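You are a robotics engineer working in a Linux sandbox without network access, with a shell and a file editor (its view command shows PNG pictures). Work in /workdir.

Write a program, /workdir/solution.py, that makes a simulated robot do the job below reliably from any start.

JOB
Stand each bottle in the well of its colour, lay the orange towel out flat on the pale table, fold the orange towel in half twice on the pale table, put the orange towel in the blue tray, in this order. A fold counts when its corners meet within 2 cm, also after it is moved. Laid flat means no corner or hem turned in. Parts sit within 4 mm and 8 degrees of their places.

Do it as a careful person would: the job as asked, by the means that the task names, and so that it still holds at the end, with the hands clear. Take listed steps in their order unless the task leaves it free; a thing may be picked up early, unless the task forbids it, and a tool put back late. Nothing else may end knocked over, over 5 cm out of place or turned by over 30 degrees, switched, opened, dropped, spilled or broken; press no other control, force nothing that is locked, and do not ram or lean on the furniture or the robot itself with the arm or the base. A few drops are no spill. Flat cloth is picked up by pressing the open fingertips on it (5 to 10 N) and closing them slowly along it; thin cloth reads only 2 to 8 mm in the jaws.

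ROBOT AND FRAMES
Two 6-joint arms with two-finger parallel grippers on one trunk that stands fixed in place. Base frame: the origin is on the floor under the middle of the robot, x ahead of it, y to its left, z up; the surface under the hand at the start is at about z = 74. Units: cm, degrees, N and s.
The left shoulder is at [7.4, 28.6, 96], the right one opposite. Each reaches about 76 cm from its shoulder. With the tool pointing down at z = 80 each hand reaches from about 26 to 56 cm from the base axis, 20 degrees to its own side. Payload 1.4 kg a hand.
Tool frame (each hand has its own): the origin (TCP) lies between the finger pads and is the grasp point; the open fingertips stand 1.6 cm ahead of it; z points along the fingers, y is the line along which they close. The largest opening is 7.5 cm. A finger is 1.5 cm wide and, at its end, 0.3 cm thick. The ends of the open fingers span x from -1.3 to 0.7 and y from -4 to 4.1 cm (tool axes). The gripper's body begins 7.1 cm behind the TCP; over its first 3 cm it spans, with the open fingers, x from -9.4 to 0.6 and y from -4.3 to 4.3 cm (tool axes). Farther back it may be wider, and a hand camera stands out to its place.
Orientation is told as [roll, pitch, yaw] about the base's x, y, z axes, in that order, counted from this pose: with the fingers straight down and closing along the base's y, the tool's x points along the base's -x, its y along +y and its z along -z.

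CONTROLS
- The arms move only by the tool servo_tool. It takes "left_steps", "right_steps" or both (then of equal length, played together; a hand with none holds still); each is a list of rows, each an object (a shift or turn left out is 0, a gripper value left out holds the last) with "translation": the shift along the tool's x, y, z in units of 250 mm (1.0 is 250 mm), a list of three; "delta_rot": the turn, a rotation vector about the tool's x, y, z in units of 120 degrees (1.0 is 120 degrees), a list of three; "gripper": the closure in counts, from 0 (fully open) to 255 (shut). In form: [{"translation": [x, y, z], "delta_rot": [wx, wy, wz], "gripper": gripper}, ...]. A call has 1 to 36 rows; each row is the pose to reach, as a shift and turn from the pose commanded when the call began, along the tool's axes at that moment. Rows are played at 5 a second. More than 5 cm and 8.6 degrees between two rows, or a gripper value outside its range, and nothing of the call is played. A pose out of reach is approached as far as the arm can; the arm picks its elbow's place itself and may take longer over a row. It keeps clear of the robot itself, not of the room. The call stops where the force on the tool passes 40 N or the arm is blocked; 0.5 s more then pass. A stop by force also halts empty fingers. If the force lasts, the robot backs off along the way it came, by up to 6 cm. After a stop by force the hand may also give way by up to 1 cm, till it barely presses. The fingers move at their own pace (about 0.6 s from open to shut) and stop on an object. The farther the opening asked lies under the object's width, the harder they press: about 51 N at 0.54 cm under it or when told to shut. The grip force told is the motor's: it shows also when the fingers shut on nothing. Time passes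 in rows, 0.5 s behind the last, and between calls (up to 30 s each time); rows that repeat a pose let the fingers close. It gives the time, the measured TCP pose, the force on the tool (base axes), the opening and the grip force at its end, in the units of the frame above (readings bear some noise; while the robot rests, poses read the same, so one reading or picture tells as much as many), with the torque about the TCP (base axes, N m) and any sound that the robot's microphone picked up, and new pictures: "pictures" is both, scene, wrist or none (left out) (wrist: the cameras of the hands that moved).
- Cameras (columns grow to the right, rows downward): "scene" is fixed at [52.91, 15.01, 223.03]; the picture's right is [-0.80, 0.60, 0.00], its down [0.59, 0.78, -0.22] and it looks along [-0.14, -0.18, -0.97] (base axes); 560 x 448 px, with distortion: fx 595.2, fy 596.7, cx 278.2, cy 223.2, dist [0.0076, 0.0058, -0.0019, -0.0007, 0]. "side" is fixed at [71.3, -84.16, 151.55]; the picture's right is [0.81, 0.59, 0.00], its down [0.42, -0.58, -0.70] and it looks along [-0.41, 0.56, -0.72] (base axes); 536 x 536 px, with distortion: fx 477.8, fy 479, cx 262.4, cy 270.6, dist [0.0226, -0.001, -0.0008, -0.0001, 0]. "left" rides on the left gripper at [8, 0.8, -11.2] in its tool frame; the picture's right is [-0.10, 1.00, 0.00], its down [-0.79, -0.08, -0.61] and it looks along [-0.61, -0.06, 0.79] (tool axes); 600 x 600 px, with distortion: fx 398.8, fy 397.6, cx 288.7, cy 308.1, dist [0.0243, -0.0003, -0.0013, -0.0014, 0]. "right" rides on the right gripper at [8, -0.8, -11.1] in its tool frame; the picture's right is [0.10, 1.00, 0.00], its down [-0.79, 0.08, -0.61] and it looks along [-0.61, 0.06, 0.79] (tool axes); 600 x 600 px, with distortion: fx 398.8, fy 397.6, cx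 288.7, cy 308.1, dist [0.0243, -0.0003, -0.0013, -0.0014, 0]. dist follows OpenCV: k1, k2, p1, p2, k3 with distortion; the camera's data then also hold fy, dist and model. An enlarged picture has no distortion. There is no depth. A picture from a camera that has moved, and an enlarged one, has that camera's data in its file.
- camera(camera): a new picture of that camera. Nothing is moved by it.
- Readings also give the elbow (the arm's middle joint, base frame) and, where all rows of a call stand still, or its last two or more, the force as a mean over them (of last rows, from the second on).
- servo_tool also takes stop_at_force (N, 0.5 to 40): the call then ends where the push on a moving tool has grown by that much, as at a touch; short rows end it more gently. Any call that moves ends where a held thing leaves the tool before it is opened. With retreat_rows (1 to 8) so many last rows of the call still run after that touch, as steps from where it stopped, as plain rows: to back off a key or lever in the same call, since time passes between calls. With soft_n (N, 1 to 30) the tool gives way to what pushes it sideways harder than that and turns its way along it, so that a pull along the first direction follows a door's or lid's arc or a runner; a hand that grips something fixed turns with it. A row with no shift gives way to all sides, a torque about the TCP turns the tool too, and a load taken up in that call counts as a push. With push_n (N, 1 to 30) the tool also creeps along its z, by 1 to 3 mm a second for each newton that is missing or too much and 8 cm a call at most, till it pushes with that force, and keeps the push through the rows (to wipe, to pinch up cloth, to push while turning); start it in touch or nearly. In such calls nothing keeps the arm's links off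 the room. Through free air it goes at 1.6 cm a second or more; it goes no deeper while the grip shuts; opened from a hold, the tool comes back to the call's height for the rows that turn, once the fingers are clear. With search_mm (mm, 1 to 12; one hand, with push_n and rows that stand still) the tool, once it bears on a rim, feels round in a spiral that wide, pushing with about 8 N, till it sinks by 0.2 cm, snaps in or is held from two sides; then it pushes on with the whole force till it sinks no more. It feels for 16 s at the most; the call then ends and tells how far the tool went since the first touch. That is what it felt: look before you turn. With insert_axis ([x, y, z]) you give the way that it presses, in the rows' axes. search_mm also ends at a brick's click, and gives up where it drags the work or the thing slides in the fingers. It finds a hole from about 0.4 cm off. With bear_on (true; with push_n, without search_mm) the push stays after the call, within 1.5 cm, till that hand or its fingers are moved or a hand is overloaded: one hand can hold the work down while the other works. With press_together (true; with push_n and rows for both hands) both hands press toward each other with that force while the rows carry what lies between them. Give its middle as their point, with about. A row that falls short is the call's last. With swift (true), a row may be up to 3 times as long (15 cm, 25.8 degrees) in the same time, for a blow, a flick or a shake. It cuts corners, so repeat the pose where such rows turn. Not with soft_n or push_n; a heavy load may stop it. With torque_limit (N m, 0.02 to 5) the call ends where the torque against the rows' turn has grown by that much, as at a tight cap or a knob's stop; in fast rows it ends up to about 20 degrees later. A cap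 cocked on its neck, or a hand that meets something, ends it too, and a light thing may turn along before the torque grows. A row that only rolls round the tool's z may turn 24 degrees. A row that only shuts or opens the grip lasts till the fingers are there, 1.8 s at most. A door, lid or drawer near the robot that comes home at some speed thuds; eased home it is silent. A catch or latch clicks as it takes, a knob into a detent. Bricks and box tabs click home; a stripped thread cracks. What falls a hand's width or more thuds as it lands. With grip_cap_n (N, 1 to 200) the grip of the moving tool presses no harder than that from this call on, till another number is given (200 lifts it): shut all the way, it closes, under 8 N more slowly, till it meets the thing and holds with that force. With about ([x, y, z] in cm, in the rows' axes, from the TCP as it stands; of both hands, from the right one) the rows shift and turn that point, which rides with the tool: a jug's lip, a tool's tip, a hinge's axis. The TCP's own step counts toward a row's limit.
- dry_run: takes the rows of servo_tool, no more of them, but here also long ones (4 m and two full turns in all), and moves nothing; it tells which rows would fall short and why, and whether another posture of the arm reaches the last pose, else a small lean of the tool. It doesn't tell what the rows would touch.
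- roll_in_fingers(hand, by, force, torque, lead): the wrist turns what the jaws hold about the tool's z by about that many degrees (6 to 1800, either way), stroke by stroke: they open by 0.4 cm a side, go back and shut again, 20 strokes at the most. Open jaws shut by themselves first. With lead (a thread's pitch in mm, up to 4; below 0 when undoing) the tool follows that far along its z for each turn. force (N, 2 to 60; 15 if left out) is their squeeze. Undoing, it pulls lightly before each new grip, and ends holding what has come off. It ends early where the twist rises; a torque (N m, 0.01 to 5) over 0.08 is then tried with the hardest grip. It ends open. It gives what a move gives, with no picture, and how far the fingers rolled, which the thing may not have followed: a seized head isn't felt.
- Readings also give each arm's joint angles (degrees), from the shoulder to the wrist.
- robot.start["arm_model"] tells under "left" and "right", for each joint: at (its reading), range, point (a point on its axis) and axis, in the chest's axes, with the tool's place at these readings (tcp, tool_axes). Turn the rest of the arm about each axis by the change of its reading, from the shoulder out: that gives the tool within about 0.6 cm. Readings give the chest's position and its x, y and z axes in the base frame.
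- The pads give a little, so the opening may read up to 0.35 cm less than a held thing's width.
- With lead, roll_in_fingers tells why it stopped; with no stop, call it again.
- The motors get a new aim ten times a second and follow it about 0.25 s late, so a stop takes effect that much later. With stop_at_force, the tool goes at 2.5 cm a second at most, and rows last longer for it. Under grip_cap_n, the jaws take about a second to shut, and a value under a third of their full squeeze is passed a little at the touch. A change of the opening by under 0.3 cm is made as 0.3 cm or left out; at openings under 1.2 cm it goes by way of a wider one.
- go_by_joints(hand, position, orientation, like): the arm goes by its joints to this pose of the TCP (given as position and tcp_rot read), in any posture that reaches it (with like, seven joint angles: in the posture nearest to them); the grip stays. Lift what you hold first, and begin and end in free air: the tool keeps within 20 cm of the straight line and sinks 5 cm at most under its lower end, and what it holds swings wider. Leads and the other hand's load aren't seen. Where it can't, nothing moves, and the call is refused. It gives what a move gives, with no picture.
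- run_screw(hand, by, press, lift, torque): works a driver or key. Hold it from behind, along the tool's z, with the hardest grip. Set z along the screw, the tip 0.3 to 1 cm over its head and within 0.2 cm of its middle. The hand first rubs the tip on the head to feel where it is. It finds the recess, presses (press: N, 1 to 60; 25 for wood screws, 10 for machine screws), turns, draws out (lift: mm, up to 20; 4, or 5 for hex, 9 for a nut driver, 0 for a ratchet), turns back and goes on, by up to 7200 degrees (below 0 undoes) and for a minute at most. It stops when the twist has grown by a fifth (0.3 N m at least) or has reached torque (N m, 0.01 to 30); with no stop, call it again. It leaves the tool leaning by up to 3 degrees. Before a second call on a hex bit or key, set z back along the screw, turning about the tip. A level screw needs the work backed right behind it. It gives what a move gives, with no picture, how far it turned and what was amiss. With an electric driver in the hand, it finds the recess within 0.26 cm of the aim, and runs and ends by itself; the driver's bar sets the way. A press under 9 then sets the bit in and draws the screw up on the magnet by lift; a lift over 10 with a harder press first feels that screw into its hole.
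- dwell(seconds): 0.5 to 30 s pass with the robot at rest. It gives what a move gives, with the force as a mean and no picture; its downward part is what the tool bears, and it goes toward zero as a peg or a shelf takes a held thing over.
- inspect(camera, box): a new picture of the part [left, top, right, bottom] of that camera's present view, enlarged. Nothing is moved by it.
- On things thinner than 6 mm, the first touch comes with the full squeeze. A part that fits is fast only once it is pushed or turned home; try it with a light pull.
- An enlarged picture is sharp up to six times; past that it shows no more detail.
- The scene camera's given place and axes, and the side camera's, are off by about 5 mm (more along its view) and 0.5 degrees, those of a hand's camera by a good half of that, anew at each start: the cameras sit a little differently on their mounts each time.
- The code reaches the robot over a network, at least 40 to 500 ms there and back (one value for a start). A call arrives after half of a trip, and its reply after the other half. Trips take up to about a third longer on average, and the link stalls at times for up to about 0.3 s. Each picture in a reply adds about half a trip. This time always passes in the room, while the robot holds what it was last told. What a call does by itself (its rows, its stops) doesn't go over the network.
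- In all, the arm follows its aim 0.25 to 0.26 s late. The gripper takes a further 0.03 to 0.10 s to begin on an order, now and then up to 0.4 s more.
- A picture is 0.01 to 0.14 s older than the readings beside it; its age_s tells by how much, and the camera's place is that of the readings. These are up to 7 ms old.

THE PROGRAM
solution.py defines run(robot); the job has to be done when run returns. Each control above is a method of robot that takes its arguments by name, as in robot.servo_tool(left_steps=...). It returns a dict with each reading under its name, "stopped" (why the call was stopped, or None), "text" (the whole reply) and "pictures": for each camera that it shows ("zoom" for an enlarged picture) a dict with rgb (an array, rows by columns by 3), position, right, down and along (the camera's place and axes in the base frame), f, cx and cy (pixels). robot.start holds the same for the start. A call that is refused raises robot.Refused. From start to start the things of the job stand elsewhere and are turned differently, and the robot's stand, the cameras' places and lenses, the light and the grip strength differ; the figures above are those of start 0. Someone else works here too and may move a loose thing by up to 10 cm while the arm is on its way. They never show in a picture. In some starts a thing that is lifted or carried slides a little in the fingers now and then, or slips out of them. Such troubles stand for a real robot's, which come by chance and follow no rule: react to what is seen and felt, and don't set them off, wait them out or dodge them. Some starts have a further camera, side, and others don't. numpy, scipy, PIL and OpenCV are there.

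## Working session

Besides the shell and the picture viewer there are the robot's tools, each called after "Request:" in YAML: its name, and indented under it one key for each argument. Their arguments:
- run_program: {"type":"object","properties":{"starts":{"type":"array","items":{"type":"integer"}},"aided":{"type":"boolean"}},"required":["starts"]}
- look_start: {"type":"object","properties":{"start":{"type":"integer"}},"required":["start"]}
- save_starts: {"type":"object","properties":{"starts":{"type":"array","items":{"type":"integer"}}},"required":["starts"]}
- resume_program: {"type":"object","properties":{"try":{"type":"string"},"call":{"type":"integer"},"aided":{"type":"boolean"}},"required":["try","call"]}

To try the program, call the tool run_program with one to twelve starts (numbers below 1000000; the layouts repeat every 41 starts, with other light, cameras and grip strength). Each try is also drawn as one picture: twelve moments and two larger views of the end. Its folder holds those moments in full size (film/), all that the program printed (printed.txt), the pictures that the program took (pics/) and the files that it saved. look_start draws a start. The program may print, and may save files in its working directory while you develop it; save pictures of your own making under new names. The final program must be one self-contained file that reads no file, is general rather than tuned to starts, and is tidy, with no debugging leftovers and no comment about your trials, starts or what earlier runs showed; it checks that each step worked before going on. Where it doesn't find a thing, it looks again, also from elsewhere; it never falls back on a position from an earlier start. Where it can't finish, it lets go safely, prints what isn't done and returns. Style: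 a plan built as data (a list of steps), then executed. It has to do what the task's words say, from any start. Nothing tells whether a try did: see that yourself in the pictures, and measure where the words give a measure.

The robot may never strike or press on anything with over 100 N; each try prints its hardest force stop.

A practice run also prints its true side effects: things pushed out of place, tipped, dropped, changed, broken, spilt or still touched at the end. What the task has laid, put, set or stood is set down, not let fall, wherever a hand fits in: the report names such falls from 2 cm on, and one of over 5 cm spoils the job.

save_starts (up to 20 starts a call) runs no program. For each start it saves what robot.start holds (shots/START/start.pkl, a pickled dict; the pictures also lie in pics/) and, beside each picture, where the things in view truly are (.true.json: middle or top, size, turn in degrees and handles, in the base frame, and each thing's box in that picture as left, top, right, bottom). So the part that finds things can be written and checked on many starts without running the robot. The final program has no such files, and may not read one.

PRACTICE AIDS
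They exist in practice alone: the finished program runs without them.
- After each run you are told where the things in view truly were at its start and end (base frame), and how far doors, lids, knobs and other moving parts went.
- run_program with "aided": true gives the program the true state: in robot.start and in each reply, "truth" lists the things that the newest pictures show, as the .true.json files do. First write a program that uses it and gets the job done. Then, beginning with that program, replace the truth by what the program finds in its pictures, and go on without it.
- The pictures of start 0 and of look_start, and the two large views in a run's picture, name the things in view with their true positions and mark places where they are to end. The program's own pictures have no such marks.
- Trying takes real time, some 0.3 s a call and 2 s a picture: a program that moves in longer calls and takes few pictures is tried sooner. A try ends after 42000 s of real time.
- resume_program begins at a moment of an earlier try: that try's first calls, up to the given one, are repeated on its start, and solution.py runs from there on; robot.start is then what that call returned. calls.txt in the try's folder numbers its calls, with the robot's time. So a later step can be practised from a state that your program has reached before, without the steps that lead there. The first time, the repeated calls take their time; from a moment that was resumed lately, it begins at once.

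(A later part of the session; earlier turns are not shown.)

```bash
cd /workdir && python3 - <<'E'
s=open('src/p5_bottles.py').read()
s=s.replace("        if above > level + 0.45:","        if above > level + (0.25 if arm.force[2] > 7 else 0.45):").replace("Grid((23, -6), (58, 56), 3)","Grid((23, -6), (52, 56), 3)")
open('src/p5_bottles.py','w').write(s)
s=open('src/p1_base.py').read()
s=s.replace('''            for hand in rows:
                arm, goal = self.arms[hand], rows[hand][part][-1]
''','''            for hand in rows:
                arm, goal = self.arms[hand], rows[hand][part][-1]
                if norm(arm.read.p - goal.p) > 1.5 and not (stopped or loaded or options):
                    self.call("dwell", seconds=0.8)
''')
open('src/p1_base.py','w').write(s)
E
python3 dev/build.py tb; cat > /tmp/a.py <<'E'
import sys,re; sys.path.insert(0,'/workdir/dev')
from v import *
from sol import *
ims=[];L=[];G=Grid((10,-50),(80,20),.2)
for s in (1,3,7,22,27):
    V=[v for v in views('006_start%d'%s) if v.name=='scene' and v.n>22]
    for v in (V+V[-1:]*5)[:5]:
        im=v.from_above((v.rgb*v.balance).clip(0,255).astype(np.uint8),G)
        t=v.truth.get('orange towel')
        for k,c in enumerate(t['own_corners']): cv2.circle(im,tuple(G.pixel(np.array(c)).astype(int)),3,[(255,0,0),(0,255,0),(0,0,255),(255,255,255)][k],-1)
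        ims.append(im[::-1,::-1]);L.append('%d:%d'%(s,v.n))
montage(ims,5,'viz/a.jpg',L)
E
python3 /tmp/a.py; tail -n 42 runs/006_start22/solution.py | cut -c1-260
```

```text
1673 lines
    for h,(p,y) in T.items():
        rig.move({h:[tip_pose(at_height(p,72.5),R[h])]},speed=2.5,stop_at_force=6)
    for h in T: rig.set_jaws([h],list(np.linspace(opening,0,7)),push_n=5)
    for h in T: rig.hand_view(h)
def high(rig,h,tip,leans=range(0,91,5)):
    tip=np.array(tip,float)
    return tip_pose(tip,best_R(rig,h,tip,bearing(tip-shoulder(h)),leans=leans))
def run(robot):
    rig=Rig(robot);_take_truth(robot.start)
    t=time.process_time();calibrate(rig);dbg('cpu',time.process_time()-t);save_cal(rig)
    area=Grid((19,-60),(65,48),5).points().reshape(-1,3)
    clear_view(rig,area)
    rig.look(area);rig.look_around(np.array([35,25,76.]),27)
    rig.look_around(np.array(truth('small project board')['centre'])-[2,0,0],21)
    c=corners(rig);m=np.array(truth('orange towel')['centre'])
    yc=(truth('small project board')['centre'][1]-13+truth('towel tray')['top'][1]+15)/2
    try:
        d=unit(at_height(m-c[3],0))
        pinch(rig,{'right':(c[3]+2*d,bearing(d))})
        a=rig.arms['right']
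        rig.go('right',shifted(a.aim,12*UP),high(rig,'right',(50,yc,135)),rest=5);c=corners(rig);side(rig)
        rig.go('right',high(rig,'right',(47,yc,127)),high(rig,'right',(30,yc-14,108)),speed=12);c=corners(rig);side(rig)
        d=unit(at_height(a.tip-c[1],0))
        pinch(rig,{'left':(c[1]+2*d,bearing(d))})
        l=rig.arms['left']
        rig.go('left',shifted(l.aim,12*UP))
        def both(x,z,y1,y2): return {'left':[high(rig,'left',(x,y1,z))],'right':[high(rig,'right',(x,y2,z))]}
        rig.travel(both(46,104,yc+19,yc-30),rest=3);c=corners(rig);side(rig)
        rig.travel(both(45,99,yc+19,yc-30),speed=10)
        rig.travel(both(27,82,yc+19,yc-30),speed=10);c=corners(rig);side(rig)
        rig.go('right',shifted(a.aim,-3*UP));rig.set_jaws(['right'],5.);rig.go('right',shifted(a.aim,12*UP));c=corners(rig);side(rig)
        d=unit(at_height(np.array(truth('orange towel')['centre'])-c[0],0))
        pinch(rig,{'right':(c[0]+2*d,bearing(d))})
        rig.travel({h:[Pose(at_height(x.aim.p,95),x.aim.R)] for h,x in rig.arms.items()})
        rig.travel(both(38,125,yc+13.5,yc-13.5),rest=3);c=corners(rig);side(rig)
        rig.travel(both(62,122,yc+13.5,yc-13.5),speed=12,rest=3)
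        rig.travel(both(62,116,yc+13.5,yc-13.5),speed=12)
        W=[both(x,z,yc+13.5,yc-13.5) for x,z in ((48,103),(35,89),(22,76))]
        rig.travel({h:[w[h][0] for w in W] for h in HANDS},speed=12);c=corners(rig);side(rig)
        rig.set_jaws(HANDS,4.);rig.travel({h:[shifted(x.aim,15*UP)] for h,x in rig.arms.items()})
        clear_view(rig,area);c=corners(rig);side(rig)
    except Trouble as e: print('trouble',e)
```

View /workdir/viz/a.jpg

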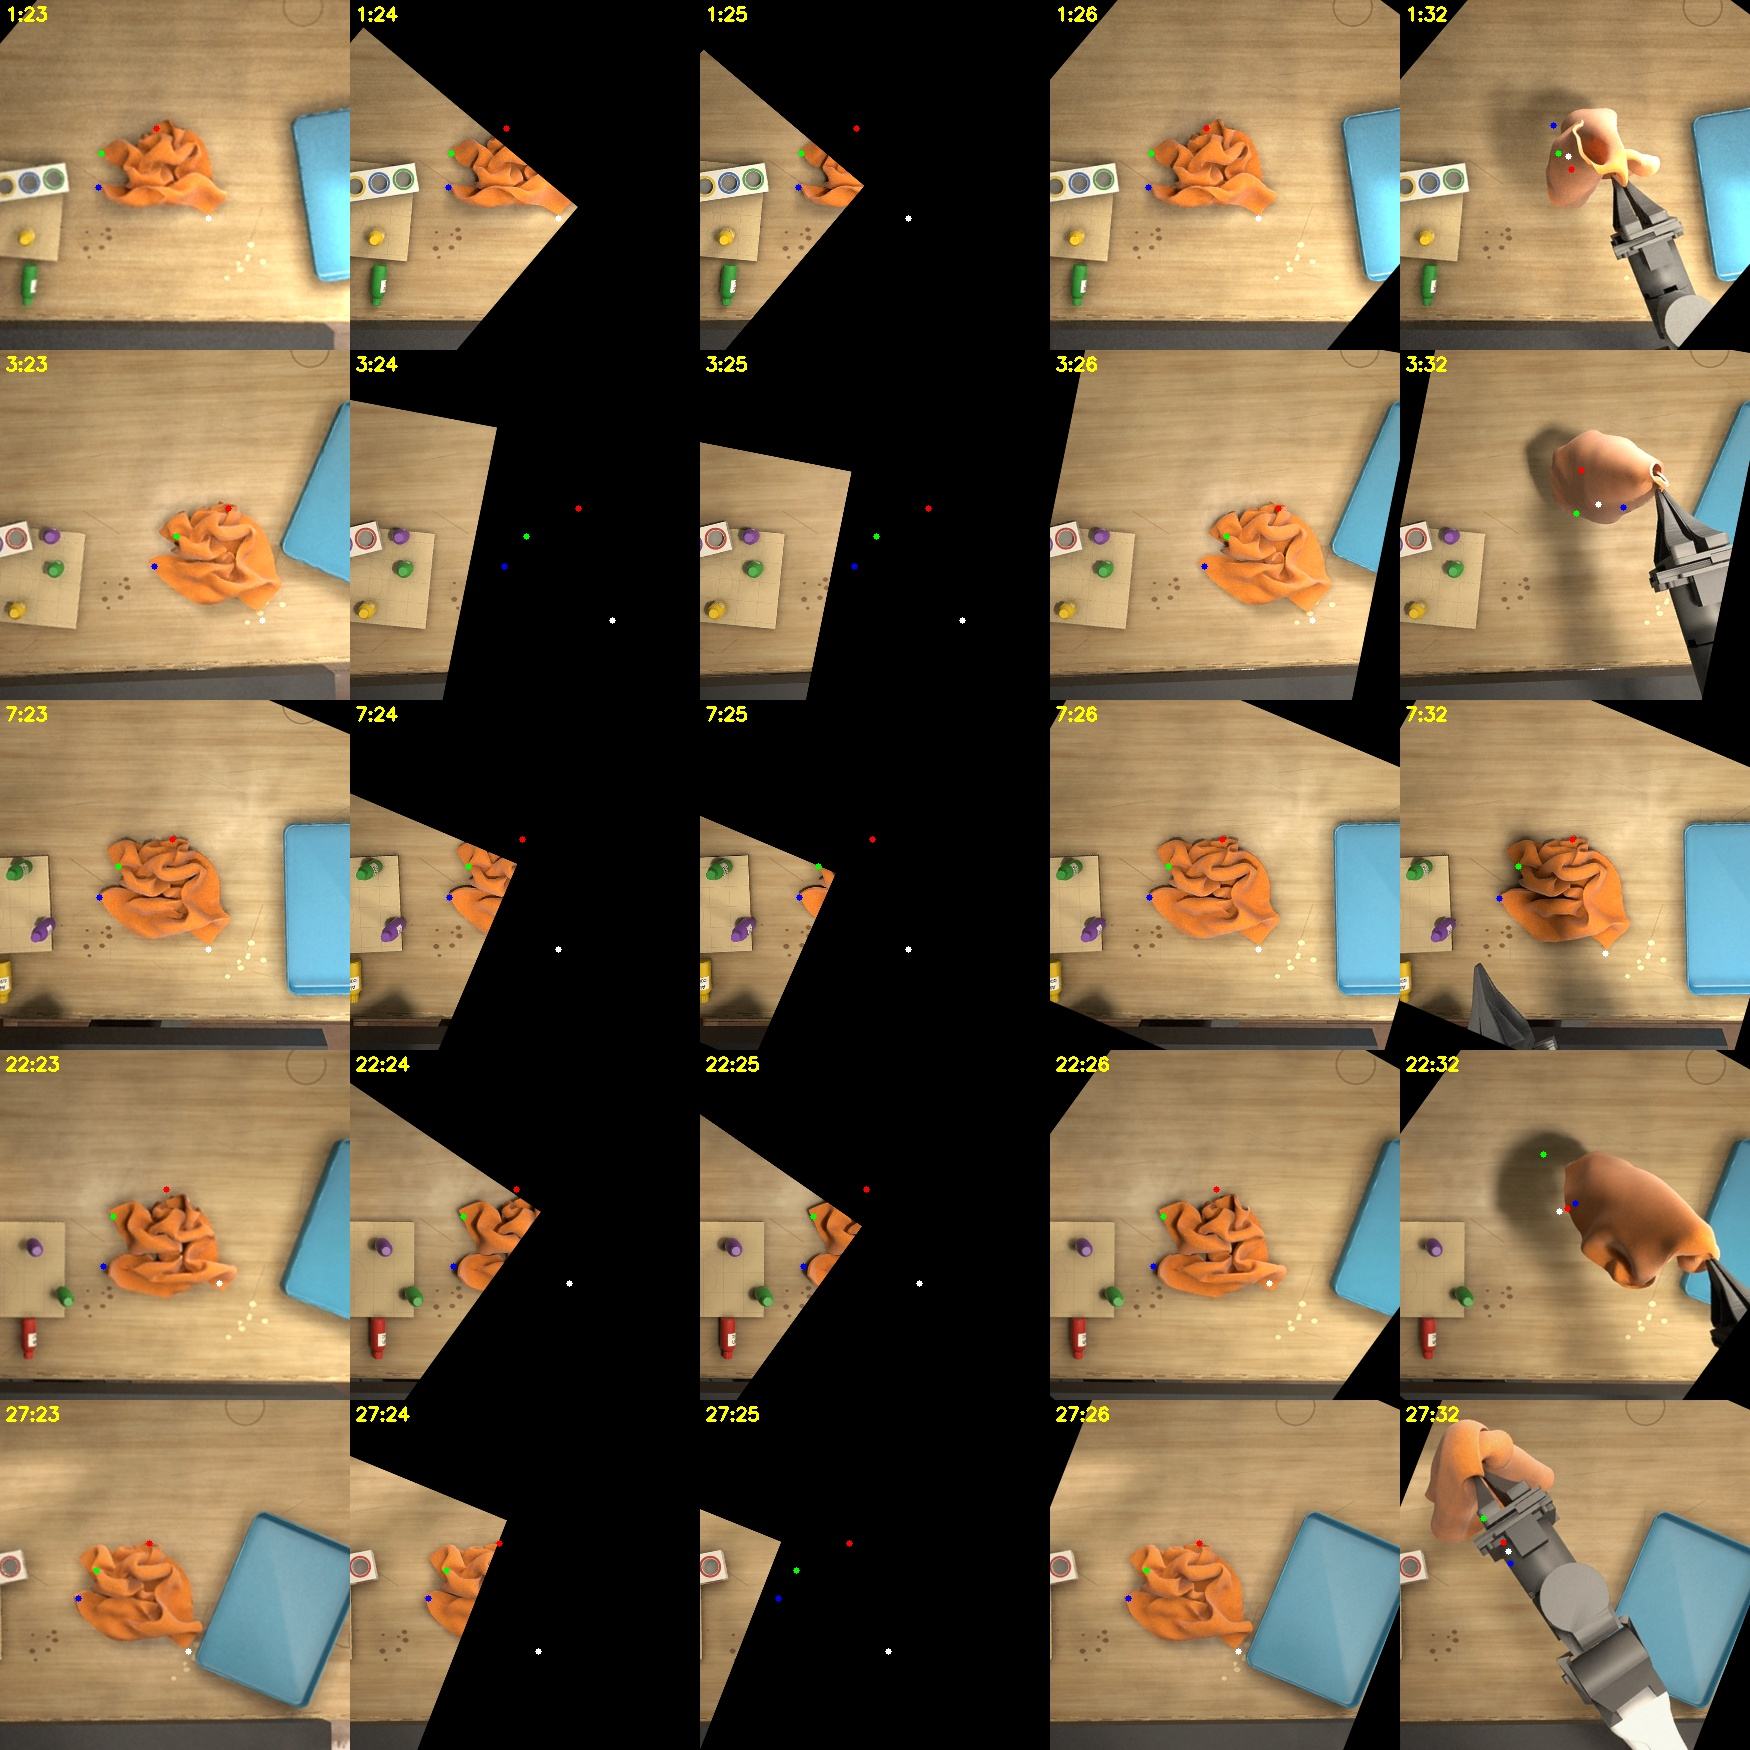

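```bash
cd /workdir && sed -i 's/v.n>22\]/v.n>33]/; s/for s in (1,3,7,22,27)/for s in (1,3,22,27)/' /tmp/a.py && python3 /tmp/a.py
```

```text
(no output)
```

View /workdir/viz/a.jpg

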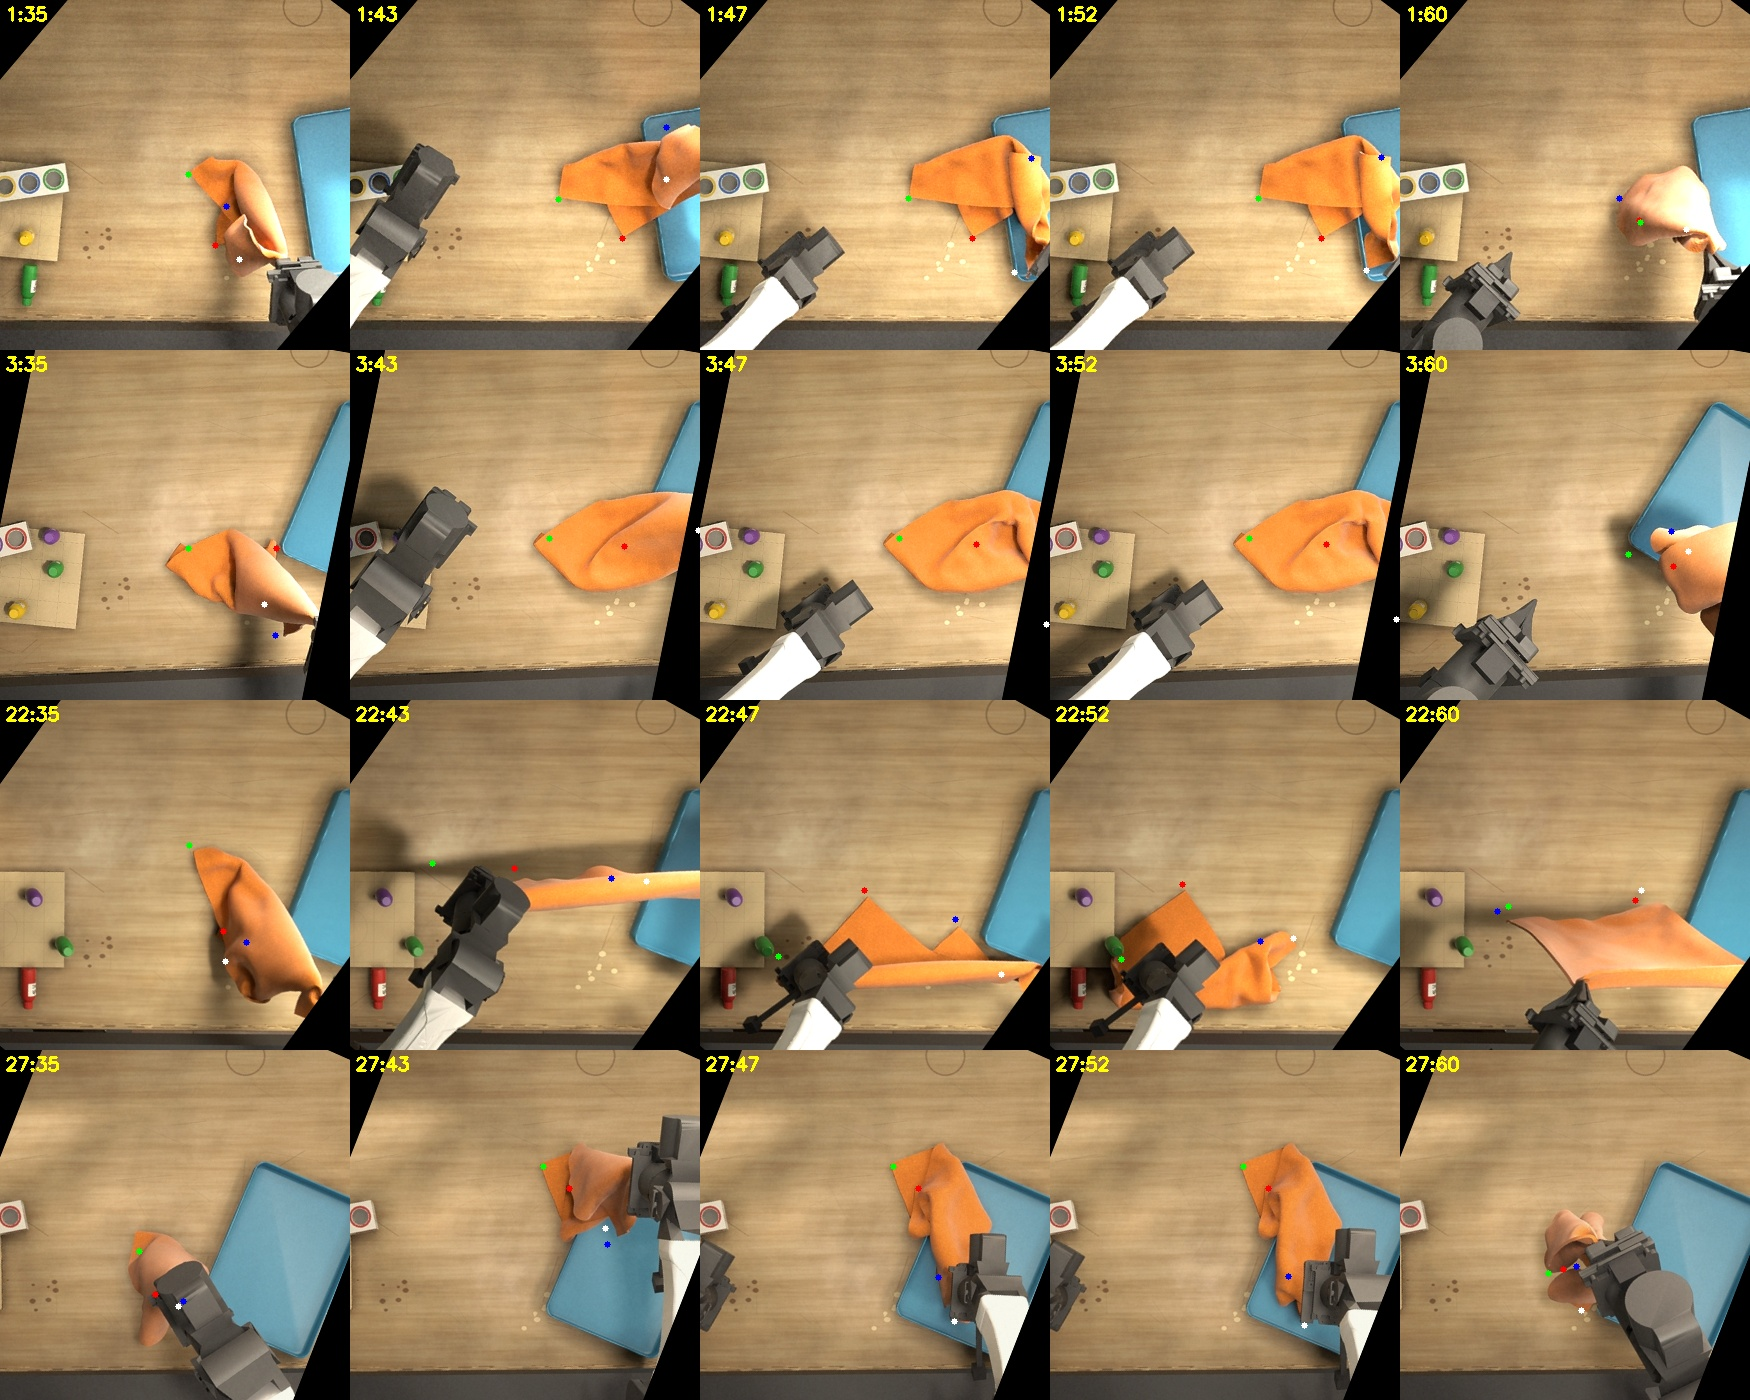

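```bash
cd /workdir && wc -l src/*.py && cat src/p1_base.py
```

```text
    37 src/dbg.py
    22 src/e1.py
    22 src/e2.py
    26 src/e3.py
    74 src/lib0.py
   105 src/old_p6.py
   505 src/p1_base.py
   184 src/p2_reach.py
   149 src/p3_calibrate.py
   285 src/p4_see.py
   323 src/p5_bottles.py
   147 src/p6_cloth.py
    37 src/p9_job.py
    13 src/res.py
    57 src/t1.py
    14 src/t10.py
    11 src/t11.py
    23 src/t12.py
    29 src/t13.py
     5 src/t14.py
    27 src/t2.py
    40 src/t3.py
    42 src/t4.py
    40 src/t5.py
    35 src/t6.py
    37 src/t7.py
    19 src/t8.py
    15 src/t9.py
     6 src/tb.py
    29 src/tcommon.py
    30 src/tfold.py
  2388 total
"""Stand five bottles in their wells, then flatten, fold and put away a towel.

All lengths are in cm and all angles in degrees, in the robot's base frame.
The arms are first calibrated against the scene camera, using the grain of the table.
run() then builds the plan as a list of steps and carries it out, checking each step.
"""
import contextlib
import itertools
from collections import namedtuple
from functools import partial

import cv2
import numpy as np
from scipy.optimize import least_squares, linear_sum_assignment
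from scipy.spatial.transform import Rotation

TABLE_Z = 74.0
UP = np.array([0.0, 0.0, 1.0])
HANDS = {"left": 1, "right": -1}
FINGERS_DOWN = np.diag([-1.0, 1.0, -1.0])
FULL_OPENING = 7.5
FINGERTIP = np.array([-0.1, 0.0, 1.6])
WRIST = np.array([-4.4, 0.0, -16.63])
UPPER_ARM, FOREARM, FOREARM_BEND, WRIST_LINK = 26.4, 25.224, 13.76, 7.4
JOINT_RANGE = np.array([[-140, 140], [-88, 118], [20, 175], [-88, 88], [-88, 88], [-118, 118]])
TRAVEL_Z = 88.0

Pose = namedtuple("Pose", "p R")


class Trouble(Exception):
    """An attempt did not go as planned."""


# ---------------------------------------------------------------- geometry

def turn(axes, degrees):
    return Rotation.from_euler(axes, degrees, degrees=True).as_matrix()


def turn_by(vector):
    return Rotation.from_rotvec(vector, degrees=True).as_matrix()


def turn_vector(matrix):
    return Rotation.from_matrix(matrix).as_rotvec(degrees=True)


def norm(v):
    return np.linalg.norm(v, axis=-1)


def unit(v):
    return np.asarray(v, float) / np.maximum(norm(v), 1e-9)[..., None]


def heading(degrees):
    a = np.radians(degrees)
    return np.stack([np.cos(a), np.sin(a), 0 * a], -1)


def bearing(v):
    return np.degrees(np.arctan2(v[..., 1], v[..., 0]))


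def wrapped(degrees):
    return (degrees + 180) % 360 - 180


def at_height(p, z):
    p = np.asarray(p, float)
    return np.stack([p[..., 0], p[..., 1], 0 * p[..., 0] + z], -1)


def attitude(yaw, lean=0.0, side=0.0):
    """Axes of a tool turned by yaw, whose fingers lean toward yaw and to the left of that."""
    yaw, lean, side = np.broadcast_arrays(yaw, lean, side)
    return (turn_by(yaw[..., None] * UP) @ turn_by(np.stack([side, -lean, 0 * yaw], -1))
            @ FINGERS_DOWN)


def yaw_of(R):
    M = R @ FINGERS_DOWN
    return np.degrees(np.arctan2(M[..., 1, 0] - M[..., 0, 1], M[..., 0, 0] + M[..., 1, 1]))


def combinations(*values):
    return np.array(list(itertools.product(*values)), float).T


def tip_pose(tip, R):
    return Pose(np.asarray(tip, float) - R @ FINGERTIP, R)


def frame(origin, facing):
    return Pose(np.asarray(origin, float), turn("z", facing))


def shifted(pose, by):
    return Pose(pose.p + by, pose.R)


def placed(pose, points):
    return pose.p + np.asarray(points, float) @ pose.R.T


def chosen(poses, index):
    return Pose(poses.p[index], poses.R[index])


def stacked(poses):
    return Pose(*map(np.array, zip(*poses)))


def local(pose, points):
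    return (points - pose.p) @ pose.R


def circle(radius, z=0.0, count=24):
    return radius * heading(np.arange(count) * 360 / count) + z * UP


def rectangle(length, width):
    return np.array([[1, 1, 0], [-1, 1, 0], [-1, -1, 0], [1, -1, 0]]) * [length / 2, width / 2, 0]


# ---------------------------------------------------------------- arm model

def shoulder(hand):
    return np.array([6.0, 30.0 * HANDS[hand], 96.0])


def skeleton(hand, q):
    """The elbow, the forearm's end, the wrist's motor and the tool's pose at joint angles q."""
    pitch = q[..., 1] + q[..., 2] + q[..., 3] - 180
    out = heading(q[..., 0])

    def link(length, degrees):
        a = np.radians(degrees)[..., None]
        return length * (np.sin(a) * out + np.cos(a) * UP)

    elbow = shoulder(hand) + 2 * out + link(UPPER_ARM, q[..., 1])
    end = elbow + link(FOREARM, q[..., 1] + q[..., 2] - FOREARM_BEND)
    wrist = end - link(WRIST_LINK, pitch)
    R = (turn_by(q[..., :1] * UP) @ turn("YXZ", np.stack([pitch, q[..., 4], q[..., 5]], -1))
         @ FINGERS_DOWN)
    return elbow, end, wrist + link(6.3, pitch + 90), Pose(wrist - R @ WRIST, R)


def forward(hand, q):
    return skeleton(hand, np.asarray(q, float))[3]


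def inverse(hand, pose):
    """Joint angles for a pose; one that is too far away gives a straight elbow."""
    w = pose.p + pose.R @ WRIST - shoulder(hand)
    swing = bearing(w)
    M = turn_by(-swing[..., None] * UP) @ pose.R @ FINGERS_DOWN
    pitch = np.arctan2(M[..., 0, 2], M[..., 2, 2])
    tilt = -np.arcsin(np.clip(M[..., 1, 2], -1, 1))
    roll = np.arctan2(M[..., 1, 0], M[..., 1, 1])
    r = norm(w[..., :2]) + WRIST_LINK * np.sin(pitch) - 2
    z = w[..., 2] + WRIST_LINK * np.cos(pitch)
    cosine = (r * r + z * z - UPPER_ARM ** 2 - FOREARM ** 2) / (2 * UPPER_ARM * FOREARM)
    bend = np.arccos(np.clip(cosine, -1, 1))
    lift = np.arctan2(r, z) - np.arctan2(FOREARM * np.sin(bend), UPPER_ARM + FOREARM * np.cos(bend))
    bend = bend + np.radians(FOREARM_BEND)
    return np.degrees(np.stack(
        [np.radians(swing), lift, bend, np.pi + pitch - lift - bend, tilt, roll], -1))


def joint_slack(q):
    """Degrees left before the first joint comes to its end; below 0 is out of reach."""
    return np.minimum(q - JOINT_RANGE[:, 0], JOINT_RANGE[:, 1] - q).min(-1)


def joint_errors(q, errors):
    """True minus read joint angles: six zero offsets, and the sag of four joints."""
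    lift, fore, pitch, tilt = np.radians(
        [q[..., 1], q[..., 1] + q[..., 2] - FOREARM_BEND, q[..., 1:4].sum(-1) - 180, q[..., 4]])
    lever = np.sin(fore) - 0.35 * np.sin(pitch)
    load = np.stack([0 * lift, (np.sin(lift) + lever) / 2, lever, -np.sin(pitch),
                     -np.sin(tilt) * np.cos(pitch), 0 * lift], -1)
    return errors[:6] + load * np.r_[0, errors[6:10], 0]


# Six joint offsets, four sags, and the shift and turn of the hand camera on its mount.
USUAL_ERRORS = np.r_[np.zeros(6), 0, 0.45, 0.55, 0.13, np.zeros(6)]
ERROR_SPREAD = np.r_[1.2, 0.7, 0.9, 2, 2, 2, [0.25] * 4, [0.22] * 3, [0.25] * 3]


class Arm:
    """One arm: converts between true poses and those that its motors read and are told."""

    def __init__(self, hand, reading):
        self.hand = hand
        self.errors = USUAL_ERRORS
        self.take(reading)
        self.told = self.read
        view = View.of(reading["pictures"][hand])
        self.mount = Pose(local(self.read, view.pose.p), self.read.R.T @ view.pose.R)
        self.camera = View(view.rgb, view.K, self.mount)

    def take(self, reading):
        self.read = Pose(np.array(reading[self.hand + "_position"], float),
                         turn("xyz", reading[self.hand + "_tcp_rot"]) @ FINGERS_DOWN)
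        self.opening = reading[self.hand + "_grip_width"]
        self.force = np.array(reading[self.hand + "_force"], float)

    def truly(self, pose, errors=None):
        q = inverse(self.hand, pose)
        return forward(self.hand, q + joint_errors(q, self.errors if errors is None else errors))

    def joints_for(self, pose):
        q = inverse(self.hand, pose)
        return q - joint_errors(q, self.errors)

    def slack(self, pose):
        return joint_slack(self.joints_for(pose))

    def command(self, pose):
        """The pose to tell the motors so that the tool truly comes to this one, or nearest."""
        return forward(self.hand, np.clip(self.joints_for(pose), *(JOINT_RANGE + [0.3, -0.3]).T))

    def camera_pose(self, read, errors):
        tool = self.truly(read, errors)
        return Pose(tool.p + tool.R @ (self.mount.p + errors[10:13]),
                    tool.R @ turn_by(errors[13:16]) @ self.mount.R)

    @property
    def pose(self):
        return self.truly(self.read)

    @property
    def aim(self):
        return self.truly(self.told)

    @property
    def tip(self):
        return placed(self.pose, FINGERTIP)

    def between(self, a, b, fractions):
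        """Poses on the way from a to b: straight where the joints allow it."""
        t = np.asarray(fractions)[:, None]
        line = a.p + t * (b.p - a.p)
        straight = Pose(line, a.R @ turn_by(t * turn_vector(a.R.T @ b.R)))
        qa, qb = inverse(self.hand, a), inverse(self.hand, b)
        swung = forward(self.hand, qa + t * (qb - qa))
        least = min(0.2, joint_slack(qa), joint_slack(qb)) - 0.1
        for way in (straight, Pose(line, swung.R)):
            if joint_slack(inverse(self.hand, way)).min() >= least:
                return way
        return swung


# ---------------------------------------------------------------- pictures

class Grid:
    """A level raster: its rows run along x and its columns along y."""

    def __init__(self, low, high, step):
        self.low, self.step = np.array(low[:2], float), step
        self.shape = tuple(np.ceil((np.array(high[:2]) - self.low) / step).astype(int))

    @classmethod
    def around(cls, centre, radius, step):
        return cls(np.asarray(centre) - radius, np.asarray(centre) + radius, step)

    def point(self, cells, z=TABLE_Z):
        return at_height(self.low + self.step * np.asarray(cells, float), z)

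    def points(self, z=TABLE_Z):
        return self.point(np.moveaxis(np.indices(self.shape), 0, -1), z)

    def corners(self, z=TABLE_Z):
        return self.point(np.array([[0, 0], [0, 1], [1, 1], [1, 0]]) * self.shape, z)

    def pixel(self, points):
        return ((np.asarray(points)[..., :2] - self.low) / self.step)[..., ::-1]


class View:
    """A picture freed of distortion, with the pose of its camera."""

    def __init__(self, rgb, K, pose):
        self.rgb, self.K, self.pose = rgb, K, pose
        self.balance = np.ones(3)

    @classmethod
    def of(cls, picture):
        K = np.array([[picture["f"], 0, picture["cx"]],
                      [0, picture.get("fy", picture["f"]), picture["cy"]], [0, 0, 1]], float)
        rgb = np.ascontiguousarray(picture["rgb"], np.uint8)
        if picture.get("dist") is not None:
            rgb = cv2.undistort(rgb, K, np.array(picture["dist"], float))
        axes = np.array([picture[k] for k in ("right", "down", "along")], float).T
        return cls(rgb, K, Pose(np.array(picture["position"], float), axes))

    def pixel(self, points):
        seen = local(self.pose, np.asarray(points, float)) @ self.K.T
        return seen[..., :2] / np.maximum(seen[..., 2:], 1e-3)

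    def point(self, pixels, z):
        ray = at_height(pixels, 1) @ np.linalg.inv(self.K).T @ self.pose.R.T
        return self.pose.p + ray * (z - self.pose.p[2]) / np.minimum(ray[..., 2:], -1e-3)

    def table_points(self):
        return self.point(np.indices(self.rgb.shape[1::-1]).T, TABLE_Z)

    def shows(self, points, border=0):
        px = self.pixel(points)
        return np.all((px >= border) & (px < np.array(self.rgb.shape[1::-1]) - 1 - border), -1)

    def from_above(self, image, grid, z=TABLE_Z):
        """The image, as it falls on a grid at height z."""
        H = self.K @ self.pose.R.T @ np.c_[[0, grid.step, 0], [grid.step, 0, 0],
                                           grid.point([0, 0], z) - self.pose.p]
        flat = cv2.warpPerspective(image, H, grid.shape[::-1],
                                   flags=cv2.INTER_LINEAR | cv2.WARP_INVERSE_MAP)
        rows, columns = np.ogrid[:grid.shape[0], :grid.shape[1]]
        flat[H[2, 0] * columns + H[2, 1] * rows + H[2, 2] < 1] = 0
        return flat


def sample(image, pixels):
    pixels = np.asarray(pixels, np.float32)
    flat = pixels.reshape(-1, pixels.shape[-2] if pixels.ndim > 1 else 1, 2)
    values = cv2.remap(np.asarray(image, np.float32), flat, None, cv2.INTER_LINEAR)
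    return values.reshape(pixels.shape[:-1] + image.shape[2:])


def blurred(image, sigma):
    return cv2.GaussianBlur(np.asarray(image, np.float32), (0, 0), sigma)


def morph(mask, operation, radius):
    disc = cv2.getStructuringElement(cv2.MORPH_ELLIPSE, (2 * radius + 1,) * 2)
    return cv2.morphologyEx(mask.astype(np.uint8), operation, disc) > 0


def hull_mask(shape, pixels):
    mask = np.zeros(shape[:2], np.uint8)
    corners = np.round(np.clip(pixels, -9000, 9000)).astype(np.int32).reshape(-1, 2)
    return cv2.fillConvexPoly(mask, cv2.convexHull(corners), 1) > 0


def patches(mask, least=1):
    """The connected parts of a mask with at least so many pixels, the largest first."""
    count, labels, stats, _ = cv2.connectedComponentsWithStats(mask.astype(np.uint8))
    areas = stats[:, cv2.CC_STAT_AREA]
    return [labels == k for k in 1 + np.argsort(-areas[1:count])[:12] if areas[k] >= least]


# ---------------------------------------------------------------- the robot

OUT_OF_REACH = "out of reach"


class Rig:
    """The robot's controls in terms of true poses and calibrated views."""

    def __init__(self, robot):
        self.robot = robot
        self.arms = {hand: Arm(hand, robot.start) for hand in HANDS}
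        self.scene = View.of(robot.start["pictures"]["scene"])
        self.balance = {camera: np.ones(3) for camera in ("scene", *HANDS)}

    def call(self, control, **arguments):
        try:
            reply = getattr(self.robot, control)(**arguments)
        except self.robot.Refused as refusal:
            raise Trouble(f"{control} was refused: {refusal}") from None
        for arm in self.arms.values():
            if arm.hand + "_position" in reply:
                arm.take(reply)
        return reply

    def look(self, points):
        """An enlarged scene picture that takes in these points."""
        px = self.scene.pixel(points)
        size = np.array(self.scene.rgb.shape[1::-1])
        span = size * np.clip((np.ptp(px, axis=0) / size).max(), 1 / 6, 1)
        corner = np.clip((px.min(0) + px.max(0) - span) / 2, 0, size - span)
        if span[0] > 0.9 * size[0]:
            picture = self.call("camera", camera="scene")["pictures"]["scene"]
        else:
            box = [int(v) for v in (*corner, *(corner + span))]
            picture = self.call("inspect", camera="scene", box=box)["pictures"]["zoom"]
        view = View.of(picture)
        view.pose, view.balance = self.scene.pose, self.balance["scene"]
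        dbg_view(self, view, "scene")  #dbg
        return view

    def look_around(self, centre, radius):
        return self.look(centre + circle(radius))

    def hand_view(self, hand):
        view = View.of(self.call("camera", camera=hand)["pictures"][hand])
        arm = self.arms[hand]
        view.pose, view.balance = arm.camera_pose(arm.read, arm.errors), self.balance[hand]
        dbg_view(self, view, hand)  #dbg
        return view

    def commands(self, ways, speed):
        """For each hand, the poses to tell it row by row so that it passes its waypoints."""
        rows = {hand: [] for hand in ways}
        now = {hand: self.arms[hand].told for hand in ways}

        def told(hand, goal, count):
            arm = self.arms[hand]
            return arm.between(now[hand], arm.command(goal), np.linspace(0, 1, count + 1))

        def excess(leg):
            angles = norm(turn_vector(leg.R[:-1].transpose(0, 2, 1) @ leg.R[1:]))
            return max(norm(np.diff(leg.p, axis=0)).max() / min(speed / 5, 4.8), angles.max() / 8.3)

        for goals in zip(*ways.values()):
            count = 12
            for attempt in range(6):
                legs = [told(hand, goal, count) for hand, goal in zip(ways, goals)]
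                worst = max(map(excess, legs))
                if attempt and worst <= 1:
                    break
                count = max(1, int(np.ceil(count * worst)))
            for hand, leg in zip(ways, legs):
                rows[hand] += [Pose(p, R) for p, R in zip(leg.p[1:], leg.R[1:])]
                now[hand] = rows[hand][-1]
        return rows

    def steps(self, hand, poses, openings=None):
        origin = self.arms[hand].told
        steps = [{"translation": (local(origin, pose.p) / 25).tolist(),
                  "delta_rot": (turn_vector(origin.R.T @ pose.R) / 120).tolist()} for pose in poses]
        for step, opening in zip(steps, [] if openings is None else openings):
            step["gripper"] = int(round(255 * np.clip(1 - opening / FULL_OPENING, 0, 1)))
        return steps

    def move(self, ways, speed=23.0, opening=None, rest=0, loaded=False, **options):
        """Lead hands through their waypoints together; gives the reason if that was cut short.

        opening is one width for all rows, or a list of widths for the first rows.
        loaded tells that the hands press or pull, and so may rest away from their aim.
        """
        rows = self.commands(ways, speed)
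        count = max(len(next(iter(rows.values()))), np.size(opening)) + rest
        rows = {hand: poses + poses[-1:] * (count - len(poses)) for hand, poses in rows.items()}
        if opening is not None:
            opening = np.pad(np.atleast_1d(opening), (0, count), "edge")
        for first in range(0, count, 36):
            part = slice(first, first + 36)
            widths = None if opening is None else opening[part]
            steps = {hand + "_steps": self.steps(hand, rows[hand][part], widths) for hand in rows}
            reply = self.call("servo_tool", **steps, **options)
            stopped = OUT_OF_REACH if OUT_OF_REACH in reply["text"] else reply["stopped"]
            for hand in rows:
                arm, goal = self.arms[hand], rows[hand][part][-1]
                if norm(arm.read.p - goal.p) > 1.5 and not (stopped or loaded or options):
                    self.call("dwell", seconds=0.8)
                dbg_move(self, hand, goal, reply, options)  #dbg
                missed = (norm(arm.read.p - goal.p) > 0.45
                          or norm(turn_vector(goal.R.T @ arm.read.R)) > 1.5)
                unturned = norm(turn_vector(goal.R.T @ arm.told.R)) < 1
                if stopped or "push_n" in options or missed and not loaded:
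                    arm.told = Pose(arm.read.p, goal.R if options and unturned else arm.read.R)
                else:
                    arm.told = goal
            if stopped:
                return stopped
        return None

    def travel(self, ways, **options):
        """A move that has to run to its end."""
        stopped = self.move(ways, **options)
        if stopped:
            raise Trouble(stopped)

    def go(self, hand, *poses, **options):
        self.travel({hand: poses}, **options)

    def settle(self, hand, goal, tolerance):
        """Make up for what friction and sag leave between a hand and its goal, short of a touch."""
        arm = self.arms[hand]
        for _ in range(4):
            miss, twist = goal.p - arm.pose.p, turn_vector(goal.R @ arm.pose.R.T)
            there = norm(miss * [1, 1, 0.5]) < tolerance and norm(twist) < 12 * tolerance
            if there or miss[2] < -0.25 and arm.force[2] > 5:
                break
            self.go(hand, Pose(arm.aim.p + 0.8 * miss, turn_by(0.6 * twist) @ arm.aim.R))

    def set_jaws(self, hands, opening, **options):
        return self.move({hand: [self.arms[hand].aim] for hand in hands}, opening=opening,
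                         **options)

    def allows(self, hand, poses):
        """Whether the robot's own check finds these poses in reach, one after the other."""
        arm = self.arms[hand]
        steps = self.steps(hand, [arm.command(pose) for pose in poses])
        try:
            text = self.call("dry_run", **{hand + "_steps": steps})["text"]
        except Trouble:
            return False
        dbg("dry run", poses[-1].p, text)  #dbg
        return "fall short" not in text
```

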